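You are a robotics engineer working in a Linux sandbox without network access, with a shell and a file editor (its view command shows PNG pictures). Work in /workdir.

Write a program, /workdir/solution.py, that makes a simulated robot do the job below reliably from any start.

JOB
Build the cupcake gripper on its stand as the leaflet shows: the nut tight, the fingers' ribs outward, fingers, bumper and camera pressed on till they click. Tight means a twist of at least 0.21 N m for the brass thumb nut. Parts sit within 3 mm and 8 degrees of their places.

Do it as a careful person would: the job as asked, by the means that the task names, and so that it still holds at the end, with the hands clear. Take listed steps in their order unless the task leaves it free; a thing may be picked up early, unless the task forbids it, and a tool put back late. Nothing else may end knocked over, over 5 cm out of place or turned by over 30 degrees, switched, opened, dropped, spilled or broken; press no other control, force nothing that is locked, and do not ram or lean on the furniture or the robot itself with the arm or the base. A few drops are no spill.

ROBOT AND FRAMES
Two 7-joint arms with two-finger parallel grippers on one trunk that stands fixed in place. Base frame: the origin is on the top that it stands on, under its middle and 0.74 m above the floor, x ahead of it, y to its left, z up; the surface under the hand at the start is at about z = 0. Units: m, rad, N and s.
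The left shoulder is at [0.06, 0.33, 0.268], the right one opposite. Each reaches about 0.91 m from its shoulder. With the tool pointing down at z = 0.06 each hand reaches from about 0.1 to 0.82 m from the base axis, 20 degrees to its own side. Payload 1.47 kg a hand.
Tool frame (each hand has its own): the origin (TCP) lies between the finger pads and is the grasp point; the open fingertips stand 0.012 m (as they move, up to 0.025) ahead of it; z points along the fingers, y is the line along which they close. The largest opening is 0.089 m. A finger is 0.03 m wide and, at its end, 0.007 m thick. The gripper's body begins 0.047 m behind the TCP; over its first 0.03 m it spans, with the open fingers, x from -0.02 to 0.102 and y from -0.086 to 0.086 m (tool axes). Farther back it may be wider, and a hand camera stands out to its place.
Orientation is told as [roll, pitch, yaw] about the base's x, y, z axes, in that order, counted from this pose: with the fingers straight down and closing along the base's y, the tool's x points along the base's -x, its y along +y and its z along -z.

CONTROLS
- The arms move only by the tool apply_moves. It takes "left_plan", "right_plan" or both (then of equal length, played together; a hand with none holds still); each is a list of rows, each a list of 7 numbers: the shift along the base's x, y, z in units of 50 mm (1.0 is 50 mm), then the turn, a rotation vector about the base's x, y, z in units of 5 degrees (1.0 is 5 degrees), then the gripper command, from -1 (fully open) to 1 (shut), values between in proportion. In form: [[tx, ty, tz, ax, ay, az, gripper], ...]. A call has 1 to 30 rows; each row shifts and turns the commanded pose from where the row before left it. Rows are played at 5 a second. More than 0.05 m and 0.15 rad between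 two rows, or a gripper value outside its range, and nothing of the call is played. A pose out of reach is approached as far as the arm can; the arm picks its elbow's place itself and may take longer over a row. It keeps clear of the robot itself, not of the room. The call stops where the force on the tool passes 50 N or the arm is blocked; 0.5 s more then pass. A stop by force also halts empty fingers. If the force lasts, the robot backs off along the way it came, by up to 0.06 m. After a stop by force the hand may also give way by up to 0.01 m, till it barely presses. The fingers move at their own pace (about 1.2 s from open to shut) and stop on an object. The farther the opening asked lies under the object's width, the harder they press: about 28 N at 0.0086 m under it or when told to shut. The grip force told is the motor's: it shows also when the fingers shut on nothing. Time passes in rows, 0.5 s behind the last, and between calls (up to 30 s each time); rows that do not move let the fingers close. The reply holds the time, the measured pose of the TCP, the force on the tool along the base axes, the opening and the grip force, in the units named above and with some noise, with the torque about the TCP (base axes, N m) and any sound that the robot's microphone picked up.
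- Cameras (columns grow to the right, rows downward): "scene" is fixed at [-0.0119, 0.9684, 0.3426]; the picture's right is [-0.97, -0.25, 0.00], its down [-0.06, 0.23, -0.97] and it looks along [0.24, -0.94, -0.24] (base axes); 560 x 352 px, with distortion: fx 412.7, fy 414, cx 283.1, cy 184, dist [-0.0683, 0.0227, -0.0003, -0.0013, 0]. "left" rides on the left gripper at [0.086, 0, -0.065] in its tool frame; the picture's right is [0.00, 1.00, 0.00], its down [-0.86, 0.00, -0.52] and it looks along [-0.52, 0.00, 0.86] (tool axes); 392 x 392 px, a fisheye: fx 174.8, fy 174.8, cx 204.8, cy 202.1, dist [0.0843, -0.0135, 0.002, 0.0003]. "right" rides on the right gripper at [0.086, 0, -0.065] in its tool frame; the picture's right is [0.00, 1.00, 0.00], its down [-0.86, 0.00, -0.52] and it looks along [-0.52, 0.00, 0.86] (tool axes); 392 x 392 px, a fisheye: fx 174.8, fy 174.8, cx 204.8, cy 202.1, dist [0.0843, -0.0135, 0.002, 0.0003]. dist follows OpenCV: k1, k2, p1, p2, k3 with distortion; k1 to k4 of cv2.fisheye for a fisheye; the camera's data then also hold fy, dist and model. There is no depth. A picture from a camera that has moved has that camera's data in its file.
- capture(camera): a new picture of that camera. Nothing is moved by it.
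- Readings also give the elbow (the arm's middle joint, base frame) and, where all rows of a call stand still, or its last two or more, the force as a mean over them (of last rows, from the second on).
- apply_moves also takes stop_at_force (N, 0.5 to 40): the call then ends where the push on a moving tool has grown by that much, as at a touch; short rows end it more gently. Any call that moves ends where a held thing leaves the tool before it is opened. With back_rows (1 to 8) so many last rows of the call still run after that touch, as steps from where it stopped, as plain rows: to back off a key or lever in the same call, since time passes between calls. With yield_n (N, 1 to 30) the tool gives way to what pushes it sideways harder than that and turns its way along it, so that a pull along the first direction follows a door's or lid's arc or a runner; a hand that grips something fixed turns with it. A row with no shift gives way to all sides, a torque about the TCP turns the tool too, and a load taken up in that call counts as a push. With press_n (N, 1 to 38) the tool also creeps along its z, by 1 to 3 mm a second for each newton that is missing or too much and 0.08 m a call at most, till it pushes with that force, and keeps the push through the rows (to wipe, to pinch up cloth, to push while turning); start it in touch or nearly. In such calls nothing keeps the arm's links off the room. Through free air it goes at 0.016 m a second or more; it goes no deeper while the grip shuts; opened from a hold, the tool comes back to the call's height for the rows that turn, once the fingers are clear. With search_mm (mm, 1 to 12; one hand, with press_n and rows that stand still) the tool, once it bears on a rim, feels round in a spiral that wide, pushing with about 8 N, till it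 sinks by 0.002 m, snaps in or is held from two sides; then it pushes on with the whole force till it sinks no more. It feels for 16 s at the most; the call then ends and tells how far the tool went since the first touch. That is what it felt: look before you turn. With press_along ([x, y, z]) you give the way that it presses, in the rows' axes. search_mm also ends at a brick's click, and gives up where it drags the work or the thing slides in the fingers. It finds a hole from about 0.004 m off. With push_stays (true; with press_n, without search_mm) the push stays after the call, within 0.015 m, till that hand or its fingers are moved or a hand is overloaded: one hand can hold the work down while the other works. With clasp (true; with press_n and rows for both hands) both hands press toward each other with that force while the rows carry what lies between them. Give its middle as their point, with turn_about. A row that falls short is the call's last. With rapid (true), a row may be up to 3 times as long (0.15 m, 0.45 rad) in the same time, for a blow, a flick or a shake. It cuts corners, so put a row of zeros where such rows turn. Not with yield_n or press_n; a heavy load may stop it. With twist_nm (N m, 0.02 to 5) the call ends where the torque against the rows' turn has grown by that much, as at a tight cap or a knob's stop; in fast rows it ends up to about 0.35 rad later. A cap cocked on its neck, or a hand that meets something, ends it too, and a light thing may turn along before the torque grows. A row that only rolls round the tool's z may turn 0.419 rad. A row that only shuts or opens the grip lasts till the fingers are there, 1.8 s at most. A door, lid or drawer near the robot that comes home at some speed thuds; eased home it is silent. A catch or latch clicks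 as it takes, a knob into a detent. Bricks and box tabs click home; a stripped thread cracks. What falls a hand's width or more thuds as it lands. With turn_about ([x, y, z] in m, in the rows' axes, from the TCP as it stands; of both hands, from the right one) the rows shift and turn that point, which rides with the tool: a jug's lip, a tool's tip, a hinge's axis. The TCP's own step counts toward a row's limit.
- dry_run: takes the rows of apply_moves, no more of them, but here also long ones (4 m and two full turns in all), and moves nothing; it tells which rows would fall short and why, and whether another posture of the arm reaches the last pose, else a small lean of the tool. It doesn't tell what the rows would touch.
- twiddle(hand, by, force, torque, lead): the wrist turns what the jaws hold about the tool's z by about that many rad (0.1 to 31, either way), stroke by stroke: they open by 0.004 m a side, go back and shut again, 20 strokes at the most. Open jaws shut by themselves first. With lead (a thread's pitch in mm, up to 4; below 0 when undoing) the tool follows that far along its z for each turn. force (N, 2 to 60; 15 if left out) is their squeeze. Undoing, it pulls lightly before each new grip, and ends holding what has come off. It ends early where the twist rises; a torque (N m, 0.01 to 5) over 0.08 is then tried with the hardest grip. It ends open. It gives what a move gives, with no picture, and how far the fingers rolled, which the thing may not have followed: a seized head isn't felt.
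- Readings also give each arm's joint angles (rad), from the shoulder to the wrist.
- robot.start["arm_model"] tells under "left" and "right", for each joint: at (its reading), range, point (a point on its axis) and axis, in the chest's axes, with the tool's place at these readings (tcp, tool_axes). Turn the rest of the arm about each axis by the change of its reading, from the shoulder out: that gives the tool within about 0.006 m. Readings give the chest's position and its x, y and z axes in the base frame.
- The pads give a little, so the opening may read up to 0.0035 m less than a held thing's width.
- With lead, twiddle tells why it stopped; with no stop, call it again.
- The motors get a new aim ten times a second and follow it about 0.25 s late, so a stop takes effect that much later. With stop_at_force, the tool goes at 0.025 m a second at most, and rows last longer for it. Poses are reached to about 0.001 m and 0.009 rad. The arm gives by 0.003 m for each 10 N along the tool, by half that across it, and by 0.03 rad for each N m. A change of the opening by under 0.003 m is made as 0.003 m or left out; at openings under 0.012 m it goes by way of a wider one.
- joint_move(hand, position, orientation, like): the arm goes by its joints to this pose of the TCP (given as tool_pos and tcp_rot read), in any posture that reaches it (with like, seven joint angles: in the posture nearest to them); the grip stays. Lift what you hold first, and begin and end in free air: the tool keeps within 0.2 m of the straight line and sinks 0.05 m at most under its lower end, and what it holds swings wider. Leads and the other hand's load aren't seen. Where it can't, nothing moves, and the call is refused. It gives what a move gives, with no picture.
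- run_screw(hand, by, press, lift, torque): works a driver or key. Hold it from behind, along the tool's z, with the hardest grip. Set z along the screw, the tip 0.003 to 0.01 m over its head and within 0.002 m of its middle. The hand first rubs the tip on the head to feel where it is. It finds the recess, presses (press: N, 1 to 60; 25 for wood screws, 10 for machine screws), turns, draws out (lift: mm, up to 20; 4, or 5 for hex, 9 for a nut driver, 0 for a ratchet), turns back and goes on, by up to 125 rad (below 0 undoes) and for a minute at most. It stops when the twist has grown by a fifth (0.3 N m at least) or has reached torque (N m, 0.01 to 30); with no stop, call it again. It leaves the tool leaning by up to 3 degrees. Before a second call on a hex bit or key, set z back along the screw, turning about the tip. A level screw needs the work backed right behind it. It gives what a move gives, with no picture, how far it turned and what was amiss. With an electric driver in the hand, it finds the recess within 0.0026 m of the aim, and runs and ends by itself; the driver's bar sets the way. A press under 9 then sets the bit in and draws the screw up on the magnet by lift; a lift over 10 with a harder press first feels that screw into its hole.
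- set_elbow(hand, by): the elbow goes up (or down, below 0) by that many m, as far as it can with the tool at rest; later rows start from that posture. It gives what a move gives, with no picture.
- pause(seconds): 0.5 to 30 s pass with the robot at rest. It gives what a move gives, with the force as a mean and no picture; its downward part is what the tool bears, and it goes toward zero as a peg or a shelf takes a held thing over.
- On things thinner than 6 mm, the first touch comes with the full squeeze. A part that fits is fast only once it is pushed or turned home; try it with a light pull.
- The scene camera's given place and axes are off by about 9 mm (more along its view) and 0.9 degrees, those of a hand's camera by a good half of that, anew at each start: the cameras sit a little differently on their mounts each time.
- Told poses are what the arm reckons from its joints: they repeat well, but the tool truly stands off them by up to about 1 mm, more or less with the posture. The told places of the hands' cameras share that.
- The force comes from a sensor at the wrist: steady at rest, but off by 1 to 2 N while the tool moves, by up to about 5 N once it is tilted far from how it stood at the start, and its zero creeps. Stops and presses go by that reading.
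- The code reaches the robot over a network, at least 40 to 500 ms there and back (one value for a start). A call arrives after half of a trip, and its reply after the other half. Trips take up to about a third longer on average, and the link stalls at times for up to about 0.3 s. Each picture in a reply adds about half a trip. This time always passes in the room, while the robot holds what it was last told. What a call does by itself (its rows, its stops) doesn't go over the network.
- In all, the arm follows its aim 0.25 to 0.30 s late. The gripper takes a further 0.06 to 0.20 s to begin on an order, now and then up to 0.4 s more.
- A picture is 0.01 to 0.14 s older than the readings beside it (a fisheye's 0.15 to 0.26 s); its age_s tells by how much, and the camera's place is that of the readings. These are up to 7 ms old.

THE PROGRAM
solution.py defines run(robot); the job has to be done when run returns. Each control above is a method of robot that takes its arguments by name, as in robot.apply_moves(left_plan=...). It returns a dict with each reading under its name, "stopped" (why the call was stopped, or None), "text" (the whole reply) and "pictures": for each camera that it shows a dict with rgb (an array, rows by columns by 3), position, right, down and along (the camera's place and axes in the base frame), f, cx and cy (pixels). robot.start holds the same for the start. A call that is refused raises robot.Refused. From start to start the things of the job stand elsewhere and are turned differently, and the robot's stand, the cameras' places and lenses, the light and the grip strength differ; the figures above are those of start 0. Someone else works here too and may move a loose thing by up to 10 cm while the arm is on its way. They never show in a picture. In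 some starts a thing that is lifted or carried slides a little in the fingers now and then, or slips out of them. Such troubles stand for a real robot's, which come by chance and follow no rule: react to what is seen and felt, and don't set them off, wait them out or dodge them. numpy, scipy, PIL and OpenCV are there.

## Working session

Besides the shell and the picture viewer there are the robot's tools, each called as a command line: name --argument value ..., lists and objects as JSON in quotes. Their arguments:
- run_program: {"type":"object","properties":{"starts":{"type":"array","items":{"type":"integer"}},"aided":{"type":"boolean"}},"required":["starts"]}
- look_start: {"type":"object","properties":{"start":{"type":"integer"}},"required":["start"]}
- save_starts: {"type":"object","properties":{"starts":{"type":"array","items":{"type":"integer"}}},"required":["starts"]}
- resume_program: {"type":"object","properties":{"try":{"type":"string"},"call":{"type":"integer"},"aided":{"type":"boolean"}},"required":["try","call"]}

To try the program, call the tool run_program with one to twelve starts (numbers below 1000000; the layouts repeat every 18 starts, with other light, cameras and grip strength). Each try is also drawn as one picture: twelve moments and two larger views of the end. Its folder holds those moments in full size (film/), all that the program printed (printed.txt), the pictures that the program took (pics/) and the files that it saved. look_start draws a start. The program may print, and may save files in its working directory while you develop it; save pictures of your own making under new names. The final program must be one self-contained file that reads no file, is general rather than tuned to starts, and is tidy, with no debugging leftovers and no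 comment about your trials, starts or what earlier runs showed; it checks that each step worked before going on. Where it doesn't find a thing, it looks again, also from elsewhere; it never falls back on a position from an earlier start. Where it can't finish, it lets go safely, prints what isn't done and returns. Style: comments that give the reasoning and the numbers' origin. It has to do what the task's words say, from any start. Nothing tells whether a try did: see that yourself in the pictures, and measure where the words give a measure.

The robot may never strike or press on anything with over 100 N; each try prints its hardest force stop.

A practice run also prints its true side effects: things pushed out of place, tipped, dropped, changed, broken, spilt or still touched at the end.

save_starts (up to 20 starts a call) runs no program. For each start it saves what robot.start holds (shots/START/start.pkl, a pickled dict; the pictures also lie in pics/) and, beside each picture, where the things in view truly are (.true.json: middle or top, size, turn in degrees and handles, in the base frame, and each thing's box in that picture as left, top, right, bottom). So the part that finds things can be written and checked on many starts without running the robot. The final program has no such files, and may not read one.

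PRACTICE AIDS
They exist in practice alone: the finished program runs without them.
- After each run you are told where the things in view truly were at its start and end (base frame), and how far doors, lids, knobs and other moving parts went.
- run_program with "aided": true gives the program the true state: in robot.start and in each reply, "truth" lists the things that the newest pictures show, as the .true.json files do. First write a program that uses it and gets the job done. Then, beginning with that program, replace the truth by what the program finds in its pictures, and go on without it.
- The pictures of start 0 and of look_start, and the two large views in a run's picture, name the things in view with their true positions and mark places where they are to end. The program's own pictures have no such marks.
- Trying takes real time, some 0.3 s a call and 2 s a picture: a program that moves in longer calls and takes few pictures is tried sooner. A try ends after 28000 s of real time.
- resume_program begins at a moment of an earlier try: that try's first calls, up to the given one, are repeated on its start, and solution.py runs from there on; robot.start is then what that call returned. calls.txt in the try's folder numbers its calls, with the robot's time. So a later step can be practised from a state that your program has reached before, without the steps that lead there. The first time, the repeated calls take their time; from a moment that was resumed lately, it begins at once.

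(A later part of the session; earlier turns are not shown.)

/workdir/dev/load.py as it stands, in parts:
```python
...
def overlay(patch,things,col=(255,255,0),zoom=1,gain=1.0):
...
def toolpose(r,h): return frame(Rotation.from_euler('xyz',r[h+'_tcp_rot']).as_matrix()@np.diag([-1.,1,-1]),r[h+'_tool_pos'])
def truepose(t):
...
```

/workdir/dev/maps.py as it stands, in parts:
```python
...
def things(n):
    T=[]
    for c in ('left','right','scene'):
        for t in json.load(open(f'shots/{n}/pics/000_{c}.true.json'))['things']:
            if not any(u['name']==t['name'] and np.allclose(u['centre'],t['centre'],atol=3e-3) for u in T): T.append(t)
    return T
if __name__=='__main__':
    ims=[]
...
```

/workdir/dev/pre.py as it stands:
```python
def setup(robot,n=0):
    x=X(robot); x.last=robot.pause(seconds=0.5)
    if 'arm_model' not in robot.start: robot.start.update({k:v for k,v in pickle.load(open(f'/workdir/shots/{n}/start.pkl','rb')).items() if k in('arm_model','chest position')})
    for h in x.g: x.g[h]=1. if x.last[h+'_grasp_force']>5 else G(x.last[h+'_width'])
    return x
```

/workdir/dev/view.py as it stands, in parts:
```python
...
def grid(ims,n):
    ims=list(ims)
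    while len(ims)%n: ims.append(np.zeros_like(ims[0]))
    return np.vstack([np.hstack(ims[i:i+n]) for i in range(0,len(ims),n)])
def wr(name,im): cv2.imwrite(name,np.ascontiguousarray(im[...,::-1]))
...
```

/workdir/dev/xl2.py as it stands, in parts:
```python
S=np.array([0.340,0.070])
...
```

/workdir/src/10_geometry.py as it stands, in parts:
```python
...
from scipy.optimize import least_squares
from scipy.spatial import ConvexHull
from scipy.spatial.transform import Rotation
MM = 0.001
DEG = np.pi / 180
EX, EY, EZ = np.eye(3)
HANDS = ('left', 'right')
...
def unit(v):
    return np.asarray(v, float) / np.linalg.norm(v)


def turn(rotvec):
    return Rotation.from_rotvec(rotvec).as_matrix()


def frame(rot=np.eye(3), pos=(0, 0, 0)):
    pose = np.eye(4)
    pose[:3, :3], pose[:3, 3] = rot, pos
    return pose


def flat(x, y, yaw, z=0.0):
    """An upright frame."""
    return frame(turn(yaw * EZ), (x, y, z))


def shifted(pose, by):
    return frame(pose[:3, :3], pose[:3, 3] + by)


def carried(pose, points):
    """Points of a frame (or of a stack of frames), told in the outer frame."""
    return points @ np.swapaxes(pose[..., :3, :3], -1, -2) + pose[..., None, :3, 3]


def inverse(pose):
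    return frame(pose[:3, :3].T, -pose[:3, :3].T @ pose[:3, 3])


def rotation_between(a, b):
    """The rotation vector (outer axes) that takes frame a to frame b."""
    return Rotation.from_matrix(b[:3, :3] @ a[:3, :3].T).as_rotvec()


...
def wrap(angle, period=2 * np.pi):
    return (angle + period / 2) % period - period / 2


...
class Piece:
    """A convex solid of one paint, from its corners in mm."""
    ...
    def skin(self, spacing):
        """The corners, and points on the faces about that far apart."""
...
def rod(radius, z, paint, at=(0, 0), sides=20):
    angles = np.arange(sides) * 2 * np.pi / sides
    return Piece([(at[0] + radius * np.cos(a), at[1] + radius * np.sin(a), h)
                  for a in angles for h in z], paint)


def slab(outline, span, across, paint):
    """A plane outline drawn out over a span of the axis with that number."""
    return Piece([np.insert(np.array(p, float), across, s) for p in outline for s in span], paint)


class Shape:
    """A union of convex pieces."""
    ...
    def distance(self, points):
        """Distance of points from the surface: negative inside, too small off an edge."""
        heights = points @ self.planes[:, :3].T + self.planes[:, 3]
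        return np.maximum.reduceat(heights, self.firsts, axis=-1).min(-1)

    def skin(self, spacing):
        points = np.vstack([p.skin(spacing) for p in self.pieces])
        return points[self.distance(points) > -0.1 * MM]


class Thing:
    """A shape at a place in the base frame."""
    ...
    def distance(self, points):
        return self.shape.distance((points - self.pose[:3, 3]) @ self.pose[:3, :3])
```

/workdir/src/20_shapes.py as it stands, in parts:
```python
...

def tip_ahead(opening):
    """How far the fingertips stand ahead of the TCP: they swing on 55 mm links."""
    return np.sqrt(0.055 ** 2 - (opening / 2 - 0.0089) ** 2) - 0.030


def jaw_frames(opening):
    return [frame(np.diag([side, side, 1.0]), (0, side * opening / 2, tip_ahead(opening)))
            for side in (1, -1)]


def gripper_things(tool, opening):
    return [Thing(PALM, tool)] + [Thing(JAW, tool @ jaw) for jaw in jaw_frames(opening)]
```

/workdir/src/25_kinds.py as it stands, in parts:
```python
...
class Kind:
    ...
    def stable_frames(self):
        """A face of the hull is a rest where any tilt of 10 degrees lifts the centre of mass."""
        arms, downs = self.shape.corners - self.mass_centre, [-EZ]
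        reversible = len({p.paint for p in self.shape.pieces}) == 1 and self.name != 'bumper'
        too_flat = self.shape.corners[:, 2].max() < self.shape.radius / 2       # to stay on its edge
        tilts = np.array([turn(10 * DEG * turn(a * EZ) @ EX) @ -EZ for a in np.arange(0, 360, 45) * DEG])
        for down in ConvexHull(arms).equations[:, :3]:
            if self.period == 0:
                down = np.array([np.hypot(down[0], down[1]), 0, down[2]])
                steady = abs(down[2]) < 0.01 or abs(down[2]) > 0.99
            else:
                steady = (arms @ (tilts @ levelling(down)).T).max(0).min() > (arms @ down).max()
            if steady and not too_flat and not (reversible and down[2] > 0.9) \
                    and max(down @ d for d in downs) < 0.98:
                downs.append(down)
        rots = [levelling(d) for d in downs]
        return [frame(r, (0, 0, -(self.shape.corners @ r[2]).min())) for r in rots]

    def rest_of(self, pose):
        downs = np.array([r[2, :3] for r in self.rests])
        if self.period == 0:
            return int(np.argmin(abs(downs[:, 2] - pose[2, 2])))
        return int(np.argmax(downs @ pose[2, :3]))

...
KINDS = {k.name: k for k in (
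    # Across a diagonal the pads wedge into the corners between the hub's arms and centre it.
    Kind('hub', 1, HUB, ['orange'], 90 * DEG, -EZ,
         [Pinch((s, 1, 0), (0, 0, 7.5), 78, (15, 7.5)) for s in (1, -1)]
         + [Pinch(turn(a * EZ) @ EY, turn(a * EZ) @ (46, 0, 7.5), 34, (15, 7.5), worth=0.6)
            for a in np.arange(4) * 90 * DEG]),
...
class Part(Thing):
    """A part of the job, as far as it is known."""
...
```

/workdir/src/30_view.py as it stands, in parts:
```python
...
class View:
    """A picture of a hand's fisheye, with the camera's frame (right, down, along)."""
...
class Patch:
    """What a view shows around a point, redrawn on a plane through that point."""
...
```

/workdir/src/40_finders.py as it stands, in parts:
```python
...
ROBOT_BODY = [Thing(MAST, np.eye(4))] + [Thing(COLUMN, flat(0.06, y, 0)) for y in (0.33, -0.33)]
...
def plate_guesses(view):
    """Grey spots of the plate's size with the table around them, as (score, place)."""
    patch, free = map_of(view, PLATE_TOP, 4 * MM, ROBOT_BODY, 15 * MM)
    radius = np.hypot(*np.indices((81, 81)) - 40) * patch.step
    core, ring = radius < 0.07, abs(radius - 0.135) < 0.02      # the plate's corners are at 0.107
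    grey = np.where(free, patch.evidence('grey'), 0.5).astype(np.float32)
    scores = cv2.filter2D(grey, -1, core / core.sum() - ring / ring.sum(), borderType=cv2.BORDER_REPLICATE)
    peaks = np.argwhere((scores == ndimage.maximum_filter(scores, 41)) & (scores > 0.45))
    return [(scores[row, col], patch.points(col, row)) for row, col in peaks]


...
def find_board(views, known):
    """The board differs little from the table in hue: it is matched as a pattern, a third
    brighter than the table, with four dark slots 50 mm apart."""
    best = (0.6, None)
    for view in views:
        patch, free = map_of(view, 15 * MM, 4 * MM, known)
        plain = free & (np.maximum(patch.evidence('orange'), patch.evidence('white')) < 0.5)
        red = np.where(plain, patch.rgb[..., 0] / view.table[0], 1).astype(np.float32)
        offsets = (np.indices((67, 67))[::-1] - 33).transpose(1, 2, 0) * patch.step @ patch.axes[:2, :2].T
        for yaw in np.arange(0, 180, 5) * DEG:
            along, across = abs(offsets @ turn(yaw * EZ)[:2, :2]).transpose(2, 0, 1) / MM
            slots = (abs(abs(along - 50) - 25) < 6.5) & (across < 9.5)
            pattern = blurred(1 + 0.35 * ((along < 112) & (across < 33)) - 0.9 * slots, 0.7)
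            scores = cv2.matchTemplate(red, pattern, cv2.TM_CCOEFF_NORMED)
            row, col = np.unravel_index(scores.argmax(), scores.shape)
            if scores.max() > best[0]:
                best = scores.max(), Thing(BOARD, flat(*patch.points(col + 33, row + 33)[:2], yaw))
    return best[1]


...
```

```bash
cd /workdir && python3 - <<'E'
s=open('src/25_kinds.py').read()
s=s.replace("""        tilts = np.array([turn(10 * DEG * turn(a * EZ) @ EX) @ -EZ for a in np.arange(0, 360, 45) * DEG])
""","""        tilts = np.array([turn(by * DEG * turn(a * EZ) @ EX) @ -EZ
                          for a in np.arange(0, 360, 10) * DEG for by in (0.5, 10)])
""").replace("where any tilt of 10 degrees","where any tilt of up to 10 degrees")
open('src/25_kinds.py','w').write(s)
s=open('src/40_finders.py').read()
s=s.replace("""patch.rgb[..., 0] / view.table[0], 1).astype(np.float32)
""","""patch.rgb[..., 0] / view.table[0], 1).astype(np.float32)
        red = np.pad(red, 33, constant_values=1)
""").replace("patch.points(col + 33, row + 33)","patch.points(col, row)")
open('src/40_finders.py','w').write(s)
E
cat > src/50_arm.py <<'E'


# --------------------------------------------------------------------------
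# The arms: kinematics, and room to move
# --------------------------------------------------------------------------

FINGERS_DOWN = np.diag([-1.0, 1.0, -1.0])       # the tool's axes at roll, pitch and yaw 0
LIMIT_MARGIN = 0.15     # rad; nearer to a joint's end the arm swings its elbow about


class Arm:
    """One arm as the chain of joint axes in robot.start. All methods take stacks of postures."""

    def __init__(self, start, hand):
        model = start['arm_model'][hand]
        chest = frame(np.array(start['chest axes']).T, start['chest position'])
        self.at = np.array(model['at'])
        self.low, self.high = np.array(model['range']).T + [[LIMIT_MARGIN], [-LIMIT_MARGIN]]
        self.points = carried(chest, np.array(model['point']))
        self.axes = np.array([chest[:3, :3] @ unit(a) for a in model['axis']])
        self.tool = chest @ frame(np.array(model['tool_axes']).T, model['tcp'])
        self.crosses = np.array([np.cross(np.eye(3), a) for a in self.axes])
        self.shoulder = self.points[0]

    def chain(self, q):
        """The tool's frames, and a point on each joint's axis and that axis."""
        q = np.atleast_2d(q)
        sines, versines = np.sin(q - self.at)[..., None, None], 1 - np.cos(q - self.at)[..., None, None]
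        turns = np.eye(3) + sines * self.crosses + versines * (self.crosses @ self.crosses)
        link = np.tile(np.eye(4), (len(q), 1, 1))
        points, axes = np.empty((2, len(q), 7, 3))
        for j in range(7):
            points[:, j], axes[:, j] = carried(link, self.points[j:j + 1])[:, 0], link[:, :3, :3] @ self.axes[j]
            link[:, :3, :3] = link[:, :3, :3] @ turns[:, j]
            link[:, :3, 3] = points[:, j] - link[:, :3, :3] @ self.points[j]
        return link @ self.tool, points, axes

    def reach(self, target, q, rounds, swivel=None):
        """Least-norm steps toward a pose, as the robot's own controller takes them. With
        `swivel`, the spare freedom draws the third joint there. Gives postures and which are good."""
        q = np.array(q, float)
        for done in range(rounds):
            tool, points, axes = self.chain(q)
            error = np.hstack([target[:3, 3] - tool[:, :3, 3], 0.3 * Rotation.from_matrix(
                target[:3, :3] @ tool[:, :3, :3].transpose(0, 2, 1)).as_rotvec()])
            jacobian = np.concatenate([np.cross(axes, tool[:, None, :3, 3] - points), 0.3 * axes], 2)
            step = np.zeros_like(q)
            if swivel is not None and done < rounds - 6:
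                step[:, 2] = 0.5 * (swivel - q[:, 2])
            square = jacobian.transpose(0, 2, 1) @ jacobian + 1e-4 * np.eye(6)
            step += (jacobian @ np.linalg.solve(square, (error - (step[:, None] @ jacobian)[:, 0])[..., None]))[..., 0]
            q += step / np.maximum(1, abs(step).max(1, keepdims=True) / 0.4)
        if swivel is not None:
            q = wrap(q - (self.low + self.high) / 2) + (self.low + self.high) / 2
        good = (np.linalg.norm(error, axis=1) < MM) & ((q > self.low) & (q < self.high)).all(1)
        return q, good & (q[:, 3] < STRAIGHT_ELBOW)

    def azimuth(self, point):
        """The first joint's angle that faces a point."""
        return np.arctan2(point[1] - self.shoulder[1], point[0] - self.shoulder[0]) * np.sign(self.axes[0, 2])

    def postures(self, target):
        """Postures for a pose, the most natural first: elbow up, wrist straight, joints off their ends."""
        wrist = target[:3, 3] - 0.247 * target[:3, 2]       # the wrist's axis lies 76 mm beside this
        if np.linalg.norm(wrist - self.shoulder) > 0.73:
            return np.zeros((0, 7))
        seeds = np.array([[self.azimuth(wrist), 0, swivel, 1.4, roll, 1.2, 0]
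                          for swivel in (0, -0.7, 0.7, -1.4, 1.4) for roll in (0, -1.5, 1.5, 3)])
        tool = self.chain(seeds)[0]
        seeds[:, 6] = np.arctan2(tool[:, :3, 1] @ target[:3, 0], tool[:, :3, 0] @ target[:3, 0])
        seeds[:, 6] *= np.sign(self.axes[6] @ self.tool[:3, 2])
        q, good = self.reach(target, seeds, 30, swivel=seeds[:, 2])
        q = q[good][np.unique(q[good].round(1), axis=0, return_index=True)[1]]
        return q[np.argsort(self.strain(q))]

    def strain(self, q):
        room = np.minimum(q - self.low, self.high - q)
        return abs(q[..., 2]) + 0.5 * abs(q[..., 4]) + 0.1 * abs(q[..., 6]) + 3 * np.maximum(0, 0.4 - room).sum(-1)

    def follow(self, q, poses):
        """The postures that straight moves through these poses lead to from each of q,
        as [pose, q], and which of q get through."""
        trail, good = [], np.ones(len(q), bool)
        for pose in poses:
            moved, fine = self.reach(pose, q, 5)
            good &= fine & (abs(moved - q).max(1) < 0.4)
            q = moved
            trail.append(q)
        return np.array(trail), good

    def links(self, q):
        """The tool's frames, and the middles of the balls that stand for the links."""
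        tool, points, axes = self.chain(q)
        along = ((points[:, 3] - points[:, 4]) * axes[:, 4]).sum(1, keepdims=True)
        bend = points[:, 4] + along * axes[:, 4]            # where the forearm turns onto its axis
        heel = tool[:, :3, 3] - 0.247 * tool[:, :3, 2]
        stretches = ((points[:, 1], points[:, 2], 6), (points[:, 3], bend, 2), (0.8 * bend + 0.2 * points[:, 4], points[:, 4], 7),
                     (heel, points[:, 6], 3))
        return tool, np.concatenate([np.linspace(a, b, n, axis=1) for a, b, n in stretches], axis=1)


STRAIGHT_ELBOW = 2.6    # rad; the arm is fully stretched at 2.74
# Upper arm, elbow, forearm, wrist.
LINK_RADII = np.array([65] * 6 + [70, 60] + [50] * 6 + [55] + [50, 50, 45]) * MM
UPPER_ARM, FOREARM_ON = slice(0, 6), slice(6, None)
LINK_BALL = Shape(rod(55, (-50, 50), 'white', sides=8))

PALM_SKIN = PALM.skin(18 * MM)
JAW_SKINS = JAW.pieces[0].skin(6 * MM), JAW.pieces[1].skin(14 * MM)


def hand_points(opening):
    """Points on the gripper (tool frame) and their radii; the sparse ones have 3 mm to spare."""
    pads, links = (np.vstack([carried(jaw, skin) for jaw in jaw_frames(opening)]) for skin in JAW_SKINS)
    points = np.vstack([pads, links, PALM_SKIN])
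    return points, np.where(np.arange(len(points)) < len(pads), 0, 3 * MM)


def gaps(points, radii, things, enough=0.04, table=True):
    """For each set of balls [set, ball], its least distance from the things and the table."""
    radii = np.broadcast_to(radii, points.shape[:2])
    least = np.minimum((points[..., 2] - radii).min(1) if table else np.full(len(points), enough), enough)
    low, high, widest = points.min((0, 1)), points.max((0, 1)), radii.max()
    for thing in things:
        middle, reach = thing.middle, thing.shape.radius + enough
        if np.linalg.norm(middle - middle.clip(low, high)) < reach + widest:
            near = ((points - middle) ** 2).sum(-1) < (reach + radii) ** 2
            np.minimum.at(least, np.nonzero(near)[0], thing.distance(points[near]) - radii[near])
    return least


def ball_gaps(points, radii, others, other_radii):
    """The same against other balls [set, ball]."""
    squares = (points ** 2).sum(-1)[..., None] + (others ** 2).sum(-1)[:, None] - 2 * points @ others.transpose(0, 2, 1)
    return (np.sqrt(squares.clip(0)) - radii[:, None] - other_radii).min((1, 2))


def straight(a, b, step=0.01, angle=0.08):
    """Poses on the straight way from a to b, without a."""
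    twist = rotation_between(a, b)
    shift = b[:3, 3] - a[:3, 3]
    count = max(1, int(np.ceil(max(np.linalg.norm(shift) / step, np.linalg.norm(twist) / angle) - 1e-6)))
    return [frame(turn(t * twist) @ a[:3, :3], a[:3, 3] + t * shift) for t in np.arange(1, count + 1) / count]


def through(poses, step=0.01):
    """Poses along a chain of straight ways, with its start."""
    return np.array([poses[0]] + [p for a, b in zip(poses, poses[1:]) for p in straight(a, b, step)])


class Room:
    """What one arm, with its hand at an opening and perhaps a load, has to keep clear of."""

    def __init__(self, arm, things, opening, load=None, other_arm=None):
        self.arm, self.things, self.other_arm = arm, things, other_arm
        self.points, self.radii = hand_points(opening)
        if load is not None:
            self.points, self.radii = np.vstack([self.points, load]), np.r_[self.radii, np.zeros(len(load))]

    def hand_gaps(self, tools):
        return gaps(carried(tools, self.points), self.radii, self.things)

    def body_gaps(self, q):
        """The links against the things, and links and hand against the robot itself."""
        tool, balls = self.arm.links(q)
        hand, radii = carried(tool, self.points[::3]), self.radii[::3] + 8 * MM
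        least = np.minimum.reduce([
            gaps(balls[:, FOREARM_ON], LINK_RADII[FOREARM_ON], self.things),
            gaps(balls[:, UPPER_ARM], LINK_RADII[UPPER_ARM],
                 [t for t in self.things if np.linalg.norm(t.pose[:2, 3] - self.arm.shoulder[:2]) > 0.02]),
            gaps(hand, radii, ROBOT_BODY, table=False),
            ball_gaps(hand, radii, balls[:, :12], LINK_RADII[:12] - 10 * MM),
            ball_gaps(balls[:, 13:], LINK_RADII[13:], balls[:, :3], LINK_RADII[:3])])
        if self.other_arm is not None:
            others, other_radii = self.other_arm
            least = np.minimum(least, ball_gaps(np.hstack([balls, hand]), np.r_[LINK_RADII, radii],
                                                others[None], other_radii + 20 * MM))
        return least

    def is_free(self, a, b, ends):
        """Whether the straight way in joint space keeps 30 mm clear. Near one of the `ends`
        (place, gap) that has less, it need only get better by 1 mm in 6."""
        q = np.linspace(a, b, int(abs(b - a).max() / 0.025) + 2)
        for part in (q[len(q) % 5::5], q):      # a coarse pass first: most bad ways fail on it
            if len(part):
                tool = self.arm.chain(part)[0]
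                wanted = np.min([gap - 2 * MM + np.linalg.norm(tool[:, :3, 3] - place, axis=1) / 6
                                 for place, gap in ends], axis=0).clip(max=0.03)
                if (self.hand_gaps(tool) < wanted).any() or (self.body_gaps(part) < self.leeway).any():
                    return False
        return True

    def route(self, start, goal):
        """Postures from start to goal between which the joints can move straight, or None."""
        arm, both = self.arm, np.array([start, goal])
        tools = arm.chain(both)[0]
        ends = list(zip(tools[:, :3, 3], self.hand_gaps(tools)))
        self.leeway = min(5 * MM, self.body_gaps(both).min() - 2 * MM)
        nodes = [start, goal]
        for q, tool in zip(both, tools):
            # Stops on the way: straight above either end, and drawn in toward a high posture.
            trail, _ = arm.follow([q], [shifted(tool, h * EZ) for h in np.arange(1, 14) * 0.02])
            nodes += [s for s in trail[2::3, 0] if ((s > arm.low) & (s < arm.high)).all() and s[3] < STRAIGHT_ELBOW]
            for first, last in ((q[0], q[6]), (q[0], goal[6]), (0.0, q[6])):
                high = np.array([first, *HIGH_POSTURE, last])
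                nodes += [high, (q + high) / 2]
        nodes = np.array(nodes)
        lengths = np.linalg.norm((nodes[:, None] - nodes) * (1, 1, 0.7, 0.7, 0.4, 0.4, 0.25), axis=2) + 0.15
        checked = set()
        for _ in range(150):
            before = dijkstra(lengths, indices=0, return_predecessors=True)[1]
            if before[1] < 0:
                return None
            way = [1]
            while way[0]:
                way.insert(0, before[way[0]])
            for i, j in zip(way, way[1:]):
                if (i, j) not in checked and not self.is_free(nodes[i], nodes[j], ends):
                    lengths[i, j] = lengths[j, i] = np.inf
                    break
                checked.add((i, j))
            else:
                return nodes[way]
        return None


HIGH_POSTURE = [-0.45, 0, 1.3, 0, 1.75]     # joints 2 to 6: fingers down, well over the leaflet
E
sed -i 's/^from scipy.spatial import ConvexHull/from scipy.sparse.csgraph import dijkstra\n&/' src/10_geometry.py
cat > /tmp/z.py <<'E'
exec(open('dev/load.py').read())
import time
for k in KINDS.values(): print(k.name,k.usual,[np.round(-r[2,:3],2).tolist() for r in k.rests],len(k.skin))
s=pickle.load(open('shots/0/start.pkl','rb')); A={h:Arm(s,h) for h in HANDS}
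L=pickle.load(open('runs/003_start0/log.pkl','rb'))
print([ (1000*np.linalg.norm(A[h].chain(r[h+'_joint angles'])[0][0,:3,3]-r[h+'_tool_pos'])).round(1) for _,_,r in L[::3] for h in HANDS])
for h in HANDS:
    a=A[h]; print(h,a.chain([0,*HIGH_POSTURE,0])[0].round(2), a.chain([0,*HIGH_POSTURE,0])[1].round(3))
    for q4 in (2.4,2.6,2.7,2.74,2.8,2.9): print(q4,np.linalg.norm(a.chain([0,0,0,q4,0,0,0])[1][0,4]-a.shoulder).round(4),end='; ')
    t=time.time(); q=a.postures(frame(turn(2.5*EZ)@FINGERS_DOWN,(0.35,0,0.1))); print(q.round(2),time.time()-t)
print(len(hand_points(0.03)[0]))
E
python3 /tmp/z.py
```

```text
hub 0 [[-0.0, -0.0, -1.0]] 1118
mount 0 [[-0.0, -0.0, -1.0], [0.63, 0.27, 0.73], [-0.61, -0.3, 0.73], [0.63, -0.27, 0.73], [-0.61, 0.3, 0.73], [0.0, 1.0, -0.0], [0.65, -0.0, 0.76], [0.0, -1.0, -0.0], [-0.65, -0.0, 0.76], [0.0, -0.0, 1.0], [-0.56, -0.0, -0.83], [0.8, -0.0, -0.6]] 226
disc 0 [[-0.0, -0.0, -1.0]] 290
nut 0 [[-0.0, -0.0, -1.0], [1.0, -0.0, -0.0]] 130
bumper 0 [[-0.0, -0.0, -1.0], [1.0, -0.0, -0.0], [0.0, -0.0, 1.0]] 138
finger 3 [[-0.0, -0.0, -1.0], [-1.0, 0.0, -0.05], [0.0, -1.0, 0.03], [-0.0, 1.0, 0.03], [0.98, -0.0, 0.2]] 381
camera 1 [[-0.0, -0.0, -1.0], [1.0, -0.0, -0.0], [0.0, -0.0, 1.0]] 228
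[np.float64(1.2), np.float64(0.3), np.float64(0.2), np.float64(0.3), np.float64(0.3), np.float64(0.5), np.float64(0.4), np.float64(0.5), np.float64(0.8), np.float64(0.3), np.float64(0.4), np.float64(0.6), np.float64(0.4), np.float64(0.2), np.float64(0.6), np.float64(0.3)]
left [[[ 0.86  0.    0.52  0.38]
  [ 0.   -1.    0.    0.33]
  [ 0.52 -0.   -0.86  0.67]
  [ 0.    0.    0.    1.  ]]] [[[ 0.06   0.33   0.268]
  [ 0.06   0.33   0.268]
  [-0.068  0.33   0.532]
  [-0.02   0.33   0.555]
  [ 0.186  0.33   0.839]
  [ 0.186  0.33   0.839]
  [ 0.301  0.33   0.795]]]
2.4 0.3534; 2.6 0.2981; 2.7 0.2694; 2.74 0.2578; 2.8 0.2403; 2.9 0.2107; [[ 0.85  0.1  -0.    2.33  0.    0.71  0.21]
 [ 0.85  0.1   0.    2.33  0.    0.71  0.21]
 [ 1.55  0.13 -0.7   2.33  0.12  0.72  0.12]
 [ 0.15  0.13  0.7   2.33 -0.12  0.72  0.3 ]
 [ 2.12  0.35 -1.29  2.31  0.48  0.79 -0.14]
 [-0.4   0.32  1.27  2.31 -0.45  0.78  0.54]
 [-0.41  0.33  1.28  2.31 -0.46  0.79  0.55]
 [ 2.15  0.39 -1.32  2.31  0.53  0.81 -0.18]
 [-0.45  0.39  1.32  2.31 -0.53  0.81  0.6 ]] 0.008708953857421875
right [[[ 0.86  0.    0.52  0.38]
  [ 0.   -1.    0.   -0.33]
  [ 0.52  0.   -0.86  0.67]
  [ 0.    0.    0.    1.  ]]] [[[ 0.06  -0.33   0.268]
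  [ 0.06  -0.33   0.268]
  [-0.067 -0.33   0.532]
  [-0.02  -0.33   0.555]
  [ 0.186 -0.33   0.839]
  [ 0.186 -0.33   0.839]
  [ 0.301 -0.33   0.795]]]
2.4 0.3534; 2.6 0.2981; 2.7 0.2694; 2.74 0.2578; 2.8 0.2403; 2.9 0.2107; [[ 0.85  0.1  -0.    2.33  0.    0.72  1.49]
 [ 0.85  0.1  -0.    2.33  0.    0.72  1.49]
 [ 1.55  0.12 -0.7   2.33  0.12  0.72  1.4 ]
 [ 0.15  0.12  0.7   2.33 -0.12  0.72  1.58]
 [ 2.1   0.32 -1.27  2.31  0.44  0.78  1.17]
 [ 2.15  0.38 -1.32  2.31  0.53  0.81  1.1 ]
 [-0.45  0.38  1.32  2.31 -0.53  0.81  1.88]
 [-0.51  0.55  1.41  2.29 -0.72  0.9   2.01]
 [ 0.38  0.63  0.69  1.71  2.67 -0.98 -1.25]] 0.0076808929443359375
467
```

```bash
cd /workdir && python3 - <<'E'
s=open('src/50_arm.py').read()
s=s.replace("""        self.points = carried(chest""","""        self.low[3] = 0.55      # the elbow is straight at 0.40
        self.points = carried(chest""")
s=s.replace("""        good = (np.linalg.norm(error, axis=1) < MM) & ((q > self.low) & (q < self.high)).all(1)
        return q, good & (q[:, 3] < STRAIGHT_ELBOW)
""","""        return q, (np.linalg.norm(error, axis=1) < MM) & self.allows(q)

    def allows(self, q):
        return ((q > self.low) & (q < self.high)).all(-1)
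""")
s=s.replace("STRAIGHT_ELBOW = 2.6    # rad; the arm is fully stretched at 2.74\n","")
s=s.replace("if ((s > arm.low) & (s < arm.high)).all() and s[3] < STRAIGHT_ELBOW]","if arm.allows(s)]")
s=s.replace("[self.azimuth(wrist), 0, swivel, 1.4, roll, 1.2, 0]","[self.azimuth(wrist), 0.1, swivel, 1.9, roll, 1.1, 0]")
s=s.replace("HIGH_POSTURE = [-0.45, 0, 1.3, 0, 1.75]     # joints 2 to 6: fingers down, well over the leaflet","HIGH_POSTURE = [-0.6, 0, 2.05, 0, 1.69]     # joints 2 to 6: fingers down, 0.4 m up, 0.3 m out")
open('src/50_arm.py','w').write(s)
E
cat > src/60_plan.py <<'E'


# --------------------------------------------------------------------------
# Planning one move of a part: where to take it, with which hand, and where to put it
# --------------------------------------------------------------------------

class Step:
    """One step of the leaflet. `pinches` are the kind's pinches for it, `tips` the heights on
    the part where the fingertips may end. Above the table: `rim` is where the part's underside
    meets what it goes onto, `depth` where the hand takes it, `seat` where it ends."""

    def __init__(self, kind, pinches, tips, rim, depth, seat, press, clicks=False):
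        self.kind, self.pinches = KINDS[kind], KINDS[kind].pinches[pinches]
        self.tips, self.rim, self.depth, self.seat = (np.array(v) * MM for v in (tips, rim, depth, seat))
        self.press, self.clicks = press, clicks


# The disc is let go on the stud, since the mounts are in the jaws' way below that. The nut
# slides down to where the thread takes. Clicks take 20 to 25 N; a loose fit only needs feeling for.
STEPS = [Step('hub', slice(2), (2, 4), 122, 66, 66, 8),
         Step('mount', slice(1), (16, 17.5, 19), 81, 68, 68, 10),
         Step('disc', slice(12), (3, 4.5), 122, 96.5, 87, 8),
         Step('nut', slice(12), (4, 6), 122, 103, 96, 8),
         Step('bumper', slice(12), (3, 6), 122, 114, 114, 20, clicks=True),
         Step('finger', slice(1), (30,), 106, 97, 97, 25, clicks=True),
         Step('camera', slice(12), (20,), 50, 40, 40, 25, clicks=True)]

LEAST_GAP = 1.4 * MM        # for the pads: parts and stand are known to about 1 mm
HOVER = 0.06                # the way back from a grip; from there the camera sees the part whole
MOST_LEAN = 66 * DEG        # of the tool from straight down


def grip_frame(pinch, approach, side, along=0.0, depth=0.0):
    """The tool in the part's frame, the pads' tips `depth` past the pinch's point."""
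    closing = side * pinch.axis
    across = np.cross(closing, approach)
    return frame(np.column_stack([across, closing, approach]),
                 pinch.point + along * across + (depth - tip_ahead(pinch.reads)) * approach)


def fitting_grips(step):
    """The grips from above by which a part is put in its place, as (pinch, frames, worths)."""
    for pinch, side in itertools.product(step.pinches, (1, -1)):
        frames = [grip_frame(pinch, -EZ, side, depth=pinch.point[2] - tips) for tips in step.tips]
        yield pinch, np.array(frames), 1 - 0.1 * np.arange(len(frames))


def turning_angle(pinch, rest, new_rest):
    """By how much a part turns about the jaws' line from one rest to the other, or None if it can't."""
    up, new_up = rest[2, :3], new_rest[2, :3]
    if abs(up @ pinch.axis) > 0.35 or abs((up - new_up) @ pinch.axis) > 0.35:
        return None
    angle = np.arctan2(np.cross(up, new_up) @ pinch.axis, up @ new_up - (up @ pinch.axis) * (new_up @ pinch.axis))
    return angle if abs(angle) < 2 * MOST_LEAN - 20 * DEG else None


def moves_to_upright(kind):
    """For each rest, how often the part has to be turned over till it is upright."""
    links = [[any(turning_angle(p, a, b) is not None for p in kind.pinches) for b in kind.rests] for a in kind.rests]
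    return dijkstra(np.array(links, float), indices=0)


def moving_grips(part, new_rest):
    """Grips by which a part can be set down in a rest, the least leaning first."""
    kind, found = part.kind, []
    rest = frame(part.pose[:3, :3], (0, 0, part.pose[2, 3]))
    offsets = np.array(list(itertools.product(np.arange(-12, 13, 2), np.arange(-3, 20)))) * MM
    for pinch in kind.pinches:
        angle = turning_angle(pinch, rest, kind.rests[new_rest])
        if angle is None:
            continue
        down = -unit(rest[2, :3] - (rest[2, :3] @ pinch.axis) * pinch.axis)
        for lean in angle / 2 + np.array([0, 10, -10, 20, -20, 35, -35, 45, -45, 55, -55, 65, -65]) * DEG:
            worst = max(abs(lean), abs(lean - angle))
            if worst < MOST_LEAN and (pinch.width < 0.07 or worst < DEG):
                found += [(worst / 1.5 - pinch.worth, len(found) + n, pinch, turn(lean * pinch.axis) @ down, side)
                          for n, side in enumerate((1, -1))]
    for _, _, pinch, approach, side in sorted(found, key=lambda f: f[:2]):
        base = grip_frame(pinch, approach, side)
        across, ahead = (pinch.patch @ base[:3, [0, 2]]).T[:, None] - offsets.T[..., None]
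        covered = ((abs(across) < PAD_HALF_WIDTH) & (ahead < 0) & (ahead > -PAD_LENGTH)).mean(1)
        worths = covered - 15 * abs(offsets[:, 0]) - 3 * offsets[:, 1]
        frames = np.tile(base, (len(offsets), 1, 1))
        frames[:, :3, 3] += offsets @ base[:3, [0, 2]].T
        tips = carried(frames, np.array([(x, y, tip_ahead(pinch.reads)) for x in (-0.015, 0.015)
                                         for y in np.array([-1, 1]) * (pinch.width / 2 + 7 * MM)]))
        good = (covered > 0.3) & ((pinch.width < 0.07) | (offsets[:, 0] == 0))
        for lying in (rest, kind.rests[new_rest]):
            good &= (tips @ lying[2, :3] + lying[2, 3]).min(1) > LEAST_GAP + 0.1 * MM
        best = np.nonzero(good)[0][np.argsort(-worths[good])][:60]
        if len(best):
            yield pinch, frames[best], worths[best]


class Reach:
    """One visit of a hand, to take a part or to leave it: the tool's poses on the way in and
    on the way out, the postures at their far ends, and how wide the jaws stand while empty."""

    def __init__(self, hand, way_in, way_out, opening, first, last, cost):
        self.hand, self.way_in, self.way_out, self.opening = hand, way_in, way_out, opening
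        self.first, self.last, self.cost = first, last, cost

    @property
    def tool(self):
        return self.way_in[-1]


class Move:
    """A part's move: its grip, the two visits, where it ends, and whether that is its place."""

    def __init__(self, pinch, grip, take, leave, goal, final):
        self.pinch, self.grip, self.take, self.leave, self.goal, self.final = pinch, grip, take, leave, goal, final


class Planner:
    """Plans for one part among the things as they now stand."""

    def __init__(self, arms, parked, things, stand, spots, failed):
        self.arms, self.parked, self.things, self.stand = arms, parked, things, stand
        self.spots, self.failed = spots, failed      # free places on the table; (hand, pose) that failed
        self.seat_visits = {}

    def room(self, hand, opening, extra=(), load=None):
        return Room(self.arms[hand], self.things + list(extra), opening, load, self.parked[hand])

    def visit(self, hand, way_in, way_out, opening, gap):
        """The best posture in which an arm gets along both ways, as a Reach, or None."""
        arm, tool = self.arms[hand], way_in[-1]
        if any(h == hand and np.linalg.norm(p[:3, 3] - tool[:3, 3]) < 0.015
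               and np.linalg.norm(rotation_between(p, tool)) < 8 * DEG for h, p in self.failed):
            return None
        q = arm.postures(tool)
        if not len(q):
            return None
        inward, good_in = arm.follow(q, through(way_in[::-1], 0.015))
        outward, good_out = arm.follow(q, through(way_out, 0.015))
        room, best = self.room(hand, opening), None
        for index in np.nonzero(good_in & good_out)[0][:8]:
            trail = np.vstack([inward[:, index], outward[:, index]])
            body = room.body_gaps(trail).min()
            cost = arm.strain(trail).max() + 60 * max(0, 0.015 - body) + 200 * max(0, 5 * MM - gap)
            if body > 0 and (best is None or cost < best.cost):
                best = Reach(hand, way_in, way_out, opening, inward[-1, index], outward[-1, index], cost)
                if body > 0.015:
                    break
        return best

    def takes(self, part, pinch, frames, worths, hands=HANDS):
        """For the best of these grips that has room: (grip, visit) for each hand that reaches it."""
        tools, best = part.pose @ frames, None
        shut = self.room(HANDS[0], pinch.reads).hand_gaps(tools)
        tools, frames, worths, shut = (v[shut > LEAST_GAP] for v in (tools, frames, worths, shut))
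        for spare in (20, 12, 7) if len(tools) else ():
            opening = min(OPEN, pinch.width + spare * MM)
            gap = np.minimum(shut, self.room(HANDS[0], opening, [part]).hand_gaps(tools))
            scores = np.where(gap > LEAST_GAP, worths + 60 * gap.clip(max=4 * MM) + spare / 200, -np.inf)
            if scores.max() > (best[0] if best else -np.inf):
                best = scores.max(), scores.argmax(), opening, gap[scores.argmax()]
        if best is None:
            return []
        _, index, opening, gap = best
        tool, grip = tools[index], frames[index]
        back = -tool[:3, 2]
        outward = unit((part.middle - self.stand.pose[:3, 3]) * (1, 1, 0))
        ways_in = [[shifted(tool, HOVER * back), tool], [shifted(tool, HOVER * EZ), tool],
                   [shifted(tool, HOVER * EZ + 0.04 * outward), shifted(tool, 0.04 * outward), tool]]
        empty = self.room(HANDS[0], opening, [part])
        way_in = next((w for w in ways_in if empty.hand_gaps(through(w, 5 * MM)).min() > LEAST_GAP), None)
        # A part may touch its neighbour as it lies, or lie partly under the bracket.
        loaded = self.room(HANDS[0], pinch.reads, load=carried(inverse(grip), part.kind.skin))
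        least = min(loaded.hand_gaps(tool[None])[0], 0) - 0.7 * MM
        aside = 3 * MM * EZ + 0.03 * outward
        ways_out = [[tool, shifted(tool, HOVER * EZ)], [tool, shifted(tool, aside), shifted(tool, aside + HOVER * EZ)],
                    [tool, shifted(tool, HOVER * unit(back + EZ))]]
        way_out = next((w for w in ways_out if loaded.hand_gaps(through(w, 4 * MM)).min() > least), None)
        if way_in is None or way_out is None:
            return []
        # The table is known better than anything else, so nearness to it costs nothing.
        gap = min(gaps(carried(tool[None], empty.points), empty.radii, self.things, table=False)[0], 5 * MM)
        visits = [self.visit(hand, way_in, way_out, opening, gap) for hand in hands]
        return sorted(((grip, v) for v in visits if v), key=lambda pair: pair[1].cost)

    def leaves(self, hand, kind, pinch, grip, goal, rise):
        """The visit that brings a part down to a goal from `rise` above and backs off, or None."""
        tool = goal @ grip
        way_in = [shifted(tool, rise * EZ), tool]
        way_out = [tool, shifted(tool, -max(rise, HOVER) * tool[:3, 2])]
        gap = self.room(hand, pinch.reads).hand_gaps(through(way_in)).min()
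        for spare in (16, 10, 6) if gap > LEAST_GAP else ():
            opening = min(OPEN, pinch.width + spare * MM)
            free = self.room(hand, opening, [Thing(kind.shape, goal)]).hand_gaps(through(way_out)).min()
            if free > LEAST_GAP:
                return self.visit(hand, way_in, way_out, opening, min(gap, free))
        return None

    def connects(self, part, move):
        load = carried(inverse(move.grip), part.kind.skin)
        return self.room(move.take.hand, move.pinch.reads, load=load).route(move.take.last, move.leave.first) is not None

    def fitting(self, part, step, seats, first_only=False):
        """The best move of an upright part straight to one of the seats, or None."""
        moves, rise = [], step.rim - step.depth + 0.04
        for pinch, frames, worths in fitting_grips(step):
            for grip, take in self.takes(part, pinch, frames, worths):
                for seat in seats:
                    goal = shifted(seat, (step.depth - step.seat) * EZ)
                    key = (take.hand, *np.round(goal @ grip, 3).ravel())
                    if key not in self.seat_visits:
                        self.seat_visits[key] = self.leaves(take.hand, part.kind, pinch, grip, goal, rise)
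                    if self.seat_visits[key]:
                        moves.append(Move(pinch, grip, take, self.seat_visits[key], goal, True))
            if moves and first_only:
                return moves[0]
        moves.sort(key=lambda m: m.take.cost + 2 * m.leave.cost + 0.2 * np.linalg.norm(m.take.last - m.leave.first))
        return next((m for m in moves[:8] if self.connects(part, m)), None)

    def better_rests(self, part):
        counts = moves_to_upright(part.kind)
        return [r for r in np.argsort(counts) if counts[r] < counts[part.kind.rest_of(part.pose)]]

    def gets_on(self, part, step, seats):
        """Whether a part that lay so could then be fitted, or at least turned toward upright."""
        if part.kind.rest_of(part.pose) == 0:
            return self.fitting(part, step, seats, first_only=True) is not None
        return any(self.takes(part, *grips) for rest in self.better_rests(part)
                   for grips in itertools.islice(moving_grips(part, rest), 8))

    def setting_down(self, part, rest, step, seats):
        """A move to a free place on the table, in a given rest, from where the job gets on."""
        kind, tried = part.kind, 0
        for pinch, frames, worths in moving_grips(part, rest):
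            for grip, take in self.takes(part, pinch, frames, worths):
                load = carried(inverse(grip), kind.skin)
                loaded = self.room(take.hand, pinch.reads, load=load)
                for spot in self.spots:
                    goals = [kind.lying(rest, spot, yaw) for yaw in np.arange(0, 360, 30) * DEG]
                    clear = gaps(carried(np.array(goals) @ grip, loaded.points), loaded.radii, self.things, table=False)
                    moves = [Move(pinch, grip, take, self.leaves(take.hand, kind, pinch, grip, goal, 0.05), goal, False)
                             for goal, gap in zip(goals, clear) if gap > 0.012]
                    moves = sorted((m for m in moves if m.leave),
                                   key=lambda m: m.leave.cost + 0.3 * np.linalg.norm(take.last - m.leave.first))
                    for move in moves[:4]:
                        if self.gets_on(Part(kind, move.goal, 0), step, seats) and self.connects(part, move):
                            return move
                tried += 1
                if tried == 4:
                    return None
        return None

    def next_move(self, part, step, seats, straight_in=True):
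        """Fit the part if that can be done now; else turn it toward upright; else move it into the open."""
        rest = part.kind.rest_of(part.pose)
        move = self.fitting(part, step, seats) if rest == 0 and straight_in else None
        for new_rest in self.better_rests(part) + [rest]:
            move = move or self.setting_down(part, new_rest, step, seats)
        return move
E
cat > dev/plantest.py <<'E'
exec(open('dev/load.py').read())
import time
from maps import things
STANDS={6:(0.29,-0.08,0),7:(0.56,-0.037,-90),8:(0.34,0.07,0),9:(0.29,-0.02,45),10:(0.56,-0.037,-90),11:(0.262,0.007,45)}
def world(n):
    T=things(n); b=[t for t in T if 'board' in t['name']]; lf=[t for t in T if 'leaf' in t['name']][0]
    if b: a=(b[0]['yaw']+90)*DEG; S=np.array(b[0]['centre'])-turn(a*EZ)@[-0.09,0.235,0]
    else: a=STANDS[n][2]*DEG; S=np.array([*STANDS[n][:2],0])
    stand=Thing(STAND,flat(S[0],S[1],a-135*DEG)); board=Thing(BOARD,flat(S[0],S[1],a)@flat(-0.09,0.235,np.pi/2))
    leaf=Thing(LEAFLET,flat(*lf['centre'][:2],(lf['yaw']+90)*DEG)@frame(pos=(-0.0965,0,0)))
    return stand,board,leaf,[Part(*truepose(t),0) for t in T if 'leaf' not in t['name'] and 'board' not in t['name']]
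def spots_for(things_,stand):
    g=np.array([(x,y,0.008) for x in np.arange(0.16,0.62,0.02) for y in np.arange(-0.45,0.46,0.02)])
    c=gaps(g[:,None],0,things_,0.13,table=False); sc=c-0.25*np.linalg.norm(g-stand.pose[:3,3],axis=1); out=[]
    for i in np.argsort(-sc):
        if c[i]>0.055 and all(np.linalg.norm(g[i]-o)>0.09 for o in out): out.append(g[i])
    return out[:6]
if __name__=='__main__':
  for n in map(int,sys.argv[1:]):
    s=pickle.load(open(f'shots/{n}/start.pkl','rb')); A={h:Arm(s,h) for h in HANDS}
    stand,board,leaf,parts=world(n); hub=stand.pose@flat(0,0,45*DEG); line=f'{n}:'; t0=time.time()
    for step in STEPS:
        k=step.kind
        seats={'hub':[hub@flat(0,0,a*90*DEG,step.seat) for a in range(4)],'mount':[hub@flat(0,0,a*90*DEG)@flat(0.044,0,0,step.seat) for a in range(4)]}
        seats['finger']=seats['mount']; seats=seats.get(k.name) or [stand.pose@flat(0.08*(k.name=='camera'),0,a*30*DEG,step.seat) for a in range(12)]
        for P in [p for p in parts if p.kind is k]:
            line+=' '+k.name[:3]+'['
            for it in range(4):
                th=ROBOT_BODY+[stand,board,leaf]+[p for p in parts if p is not P]
                t=time.time(); m=Planner(A,{h:None for h in HANDS},th,stand,spots_for(th,stand),[]).next_move(P,step,seats)
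                if m is None: line+=f'FAIL@{P.middle.round(3)}'; P.pose=shifted(P.pose,[5,0,0]); break
                lean=np.arccos(-m.take.tool[2,2].clip(-1,1))/DEG
                line+=f"{m.take.hand[0]}{'' if m.final else 'p%d'%k.pinches.index(m.pinch)}{'/%d'%lean if lean>3 else ''}{'(c%.1f)'%m.take.cost if m.take.cost>1.5 else ''}{'(t%.0f)'%(time.time()-t) if time.time()-t>6 else ''}{'' if m.final else ','}"
                P.pose=m.goal
                if m.final:
                    P.pose=shifted(m.goal,(step.seat-step.depth)*EZ); seats=[q for q in seats if np.linalg.norm(q[:3,3]-P.pose[:3,3])>0.01]; break
            line+=']'
    print(line,round(time.time()-t0),flush=True)
E
export OMP_NUM_THREADS=1; (python3 dev/plantest.py 0 1 2 3 4 5 6 7 8 > tmp/p0.txt 2>&1 & python3 dev/plantest.py 9 10 11 12 13 14 15 16 17 > tmp/p1.txt 2>&1; wait); cat tmp/p0.txt tmp/p1.txt
```

```text
Still running in the background as job /tmp/bash_jobs.1000/a8b71a63f194 (pid 2124).
```

```bash
cd /workdir; cat tmp/p0.txt tmp/p1.txt; ps aux | grep plantest | head
```

```text
0: hub[r] mou[lp0/20(c2.9),r] mou[l] mou[lp0/9,r] mou[r] dis[lp9/9,r] nut[r] bum[r] fin[rp1,rp1/25,l] fin[rp1/24,l] fin[lp1,rp1/25,l] fin[rp1/24,l] cam[lp11/15(t104),lp0(t51),lp0(t49),lp0(t50),] 277
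1: hub[r] mou[r] mou[r] mou[r] mou[l] dis[l] nut[l] bum[r] fin[rp1,lp1/25,l] fin[rp1/24,l] fin[rp1/24(c3.2),l] fin[rp1/24,l] cam[rp0(t28),lp0(t63),lp0(t61),lp0(t59),] 227
9: hub[r] mou[l] mou[r] mou[l] mou[r] dis[l] nut[r] bum[r] fin[lp1,lp1/25,r] fin[rp1/24,l] fin[rp1/24,l] fin[rp1/24,l] cam[lp0(t75),lp0(t101),lp0(t97),lp0(t97),] 386
agent     2150  0.0  0.0   4320  2668 ?        S    02:18   0:00 grep plantest
```

```bash
cd /workdir; kill -- -$(cat /tmp/bash_jobs.1000/a8b71a63f194/pid); cat > /tmp/z.py <<'E'
__name__='x'; exec(open('dev/plantest.py').read())
stand,board,leaf,parts=world(0); hub=stand.pose@flat(0,0,45*DEG)
th=[stand]+[Thing(FINGER,hub@flat(0,0,a*90*DEG)@flat(0.044,0,0,0.097)) for a in range(4)]+[Thing(MOUNT,hub@flat(0,0,a*90*DEG)@flat(0.044,0,0,0.068)) for a in range(4)]+[Thing(HUB,shifted(hub,0.066*EZ))]
k=KINDS['camera']
for tips in (20,26):
  for yaw in range(0,181,15):
    T=stand.pose@flat(0.08,0,yaw*DEG,0.04)@grip_frame(k.pinches[0],-EZ,1,depth=0.0185-tips*MM); o=[]
    for w in (0.024,0.030):
        p,r=hand_points(w); P=carried(through([T,shifted(T,0.06*EZ)]),p); d=np.array([t.distance(P)-r for t in th]); i=np.unravel_index(d.argmin(),d.shape); o+=[round(d.min()*1000,1),i[0],(p[i[2]]*1000).round()]
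    print(tips,yaw,*o)
E
python3 /tmp/z.py
```

```text
20 0 -5.5 2 [104.  21. -67.] -5.5 2 [104.  21. -67.]
20 15 -4.2 3 [105.   7. -70.] -4.2 3 [105.   7. -70.]
20 30 -7.9 1 [ 24.  52. -47.] -7.9 1 [ 24.  52. -47.]
20 45 -7.6 1 [ 16.  62. -43.] -9.8 1 [  9.  54. -33.]
20 60 -8.2 1 [ -5.  58. -40.] -9.6 1 [ -5.  54. -33.]
20 75 -10.0 1 [-16.  58. -40.] -10.9 1 [-16.  54. -33.]
20 90 -8.1 1 [-26.  51. -67.] -8.1 1 [-26.  51. -67.]
20 105 -8.1 4 [  9.  58. -40.] -7.4 4 [  9.  54. -33.]
20 120 -9.3 4 [ -5.  58. -40.] -8.6 4 [ -5.  61. -40.]
20 135 -9.3 4 [-16.  58. -40.] -8.9 4 [-16.  54. -33.]
20 150 -7.9 4 [-24.  52. -47.] -7.9 4 [-24.  52. -47.]
20 165 -2.0 1 [-59. -21. -80.] -2.0 1 [-59. -21. -80.]
20 180 -2.8 4 [-59.  21. -80.] -2.8 4 [-59.  21. -80.]
26 0 -5.2 3 [104. -21. -67.] -5.2 3 [104. -21. -67.]
26 15 -5.4 3 [105.   7. -70.] -5.4 3 [105.   7. -70.]
26 30 -7.1 1 [ 24.  52. -47.] -7.1 1 [ 24.  52. -47.]
26 45 -8.0 1 [ 16.  58. -61.] -7.7 1 [ 16.  61. -61.]
26 60 -9.3 1 [  5.  59. -55.] -8.6 1 [  5.  62. -55.]
26 75 -9.4 1 [-16.  58. -40.] -9.9 1 [-16.  54. -33.]
26 90 -9.1 1 [-24.  52. -47.] -9.1 1 [-24.  52. -47.]
26 105 -8.0 4 [ 16.  58. -61.] -7.8 4 [ 16.  61. -61.]
26 120 -8.2 4 [ -5.  62. -43.] -7.5 4 [ -5.  65. -43.]
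26 135 -9.4 4 [-16.  58. -40.] -9.2 4 [-16.  54. -33.]
26 150 -7.1 4 [-24.  52. -47.] -7.1 4 [-24.  52. -47.]
26 165 -0.3 1 [-59. -21. -80.] -0.3 1 [-59. -21. -80.]
26 180 -4.0 4 [-59.  21. -80.] -4.0 4 [-59.  21. -80.]
```

```bash
cd /workdir; python3 - <<'E'
s=open('src/20_shapes.py').read()
i=s.index('PALM = '); j=s.index('def tip_ahead')
s=s[:i]+'''PALM = Shape(Piece([(x * sx, y * sy, z) for x, y, z in ((24, 49, -49), (35, 49, -135), (37, 38, -160))
                    for sx in (-1, 1) for sy in (-1, 1)], 'white'),
             box((-58, -30), (-16, 16), (-119, -83), 'black'),
             slab([(73, -78), (101, -63), (113, -85), (86, -100)], (-18, 18), 1, 'black'),
             slab([(36, -128), (36, -117), (80, -88), (86, -98)], (-12, 12), 1, 'black'))
JAW = Shape(slab([(0, 0), (7, 0), (11, -37), (0, -37)], (-15, 15), 0, 'black'),
            Piece([(s * x, y, z) for x, y, z in ((15, 0, -37), (15, 14, -37), (15, 22, -50), (15, 0, -54),
                                                 (8, 46, -74), (8, 42, -84)) for s in (-1, 1)], 'black'))


'''+s[j:]
open('src/20_shapes.py','w').write(s)
E
cat > /tmp/z.py <<'E'
exec(open('dev/load.py').read())
c=pickle.load(open('tmp/cal_left0.pkl','rb')); C=frame(turn(c[8:11]),c[5:8])
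M=pickle.load(open('runs/004_start0/log.pkl','rb')); ims=[]
for i in (8,9,10):
    v=View(M[i][1],C); T=toolpose(M[i][2],'right'); print(M[i][2]['right_width'],carried(inverse(T),v.eye[None]))
    P=Patch(v,carried(T,np.array([0.02*(i==8),0,-0.06]))[0],0.11,640); ims+=[overlay(P,gripper_things(T,M[i][2]['right_width']),gain=1.5,col=(255,0,0))]
v=View(M[5][1],C); v2=View(M[0][1],C)
for i in (5,0,2):
    v=View(M[i][1],C); T=toolpose(M[i][2],'left');ims+=[overlay(Patch(v,carried(T,np.array([0,0,-0.0]))[0],0.11,640),gripper_things(T,M[i][2]['left_width']),gain=1.5,col=(255,0,0))]
wr('tmp/a.png',grid(ims,3))
E
python3 /tmp/z.py
```

```text
0.0887 [[-0.0020391   0.210479   -0.09208174]]
0.0887 [[-2.38751697e-01 -1.87077499e-04 -9.12226486e-02]]
0.0267 [[-0.24077116 -0.00223227 -0.09238873]]
```

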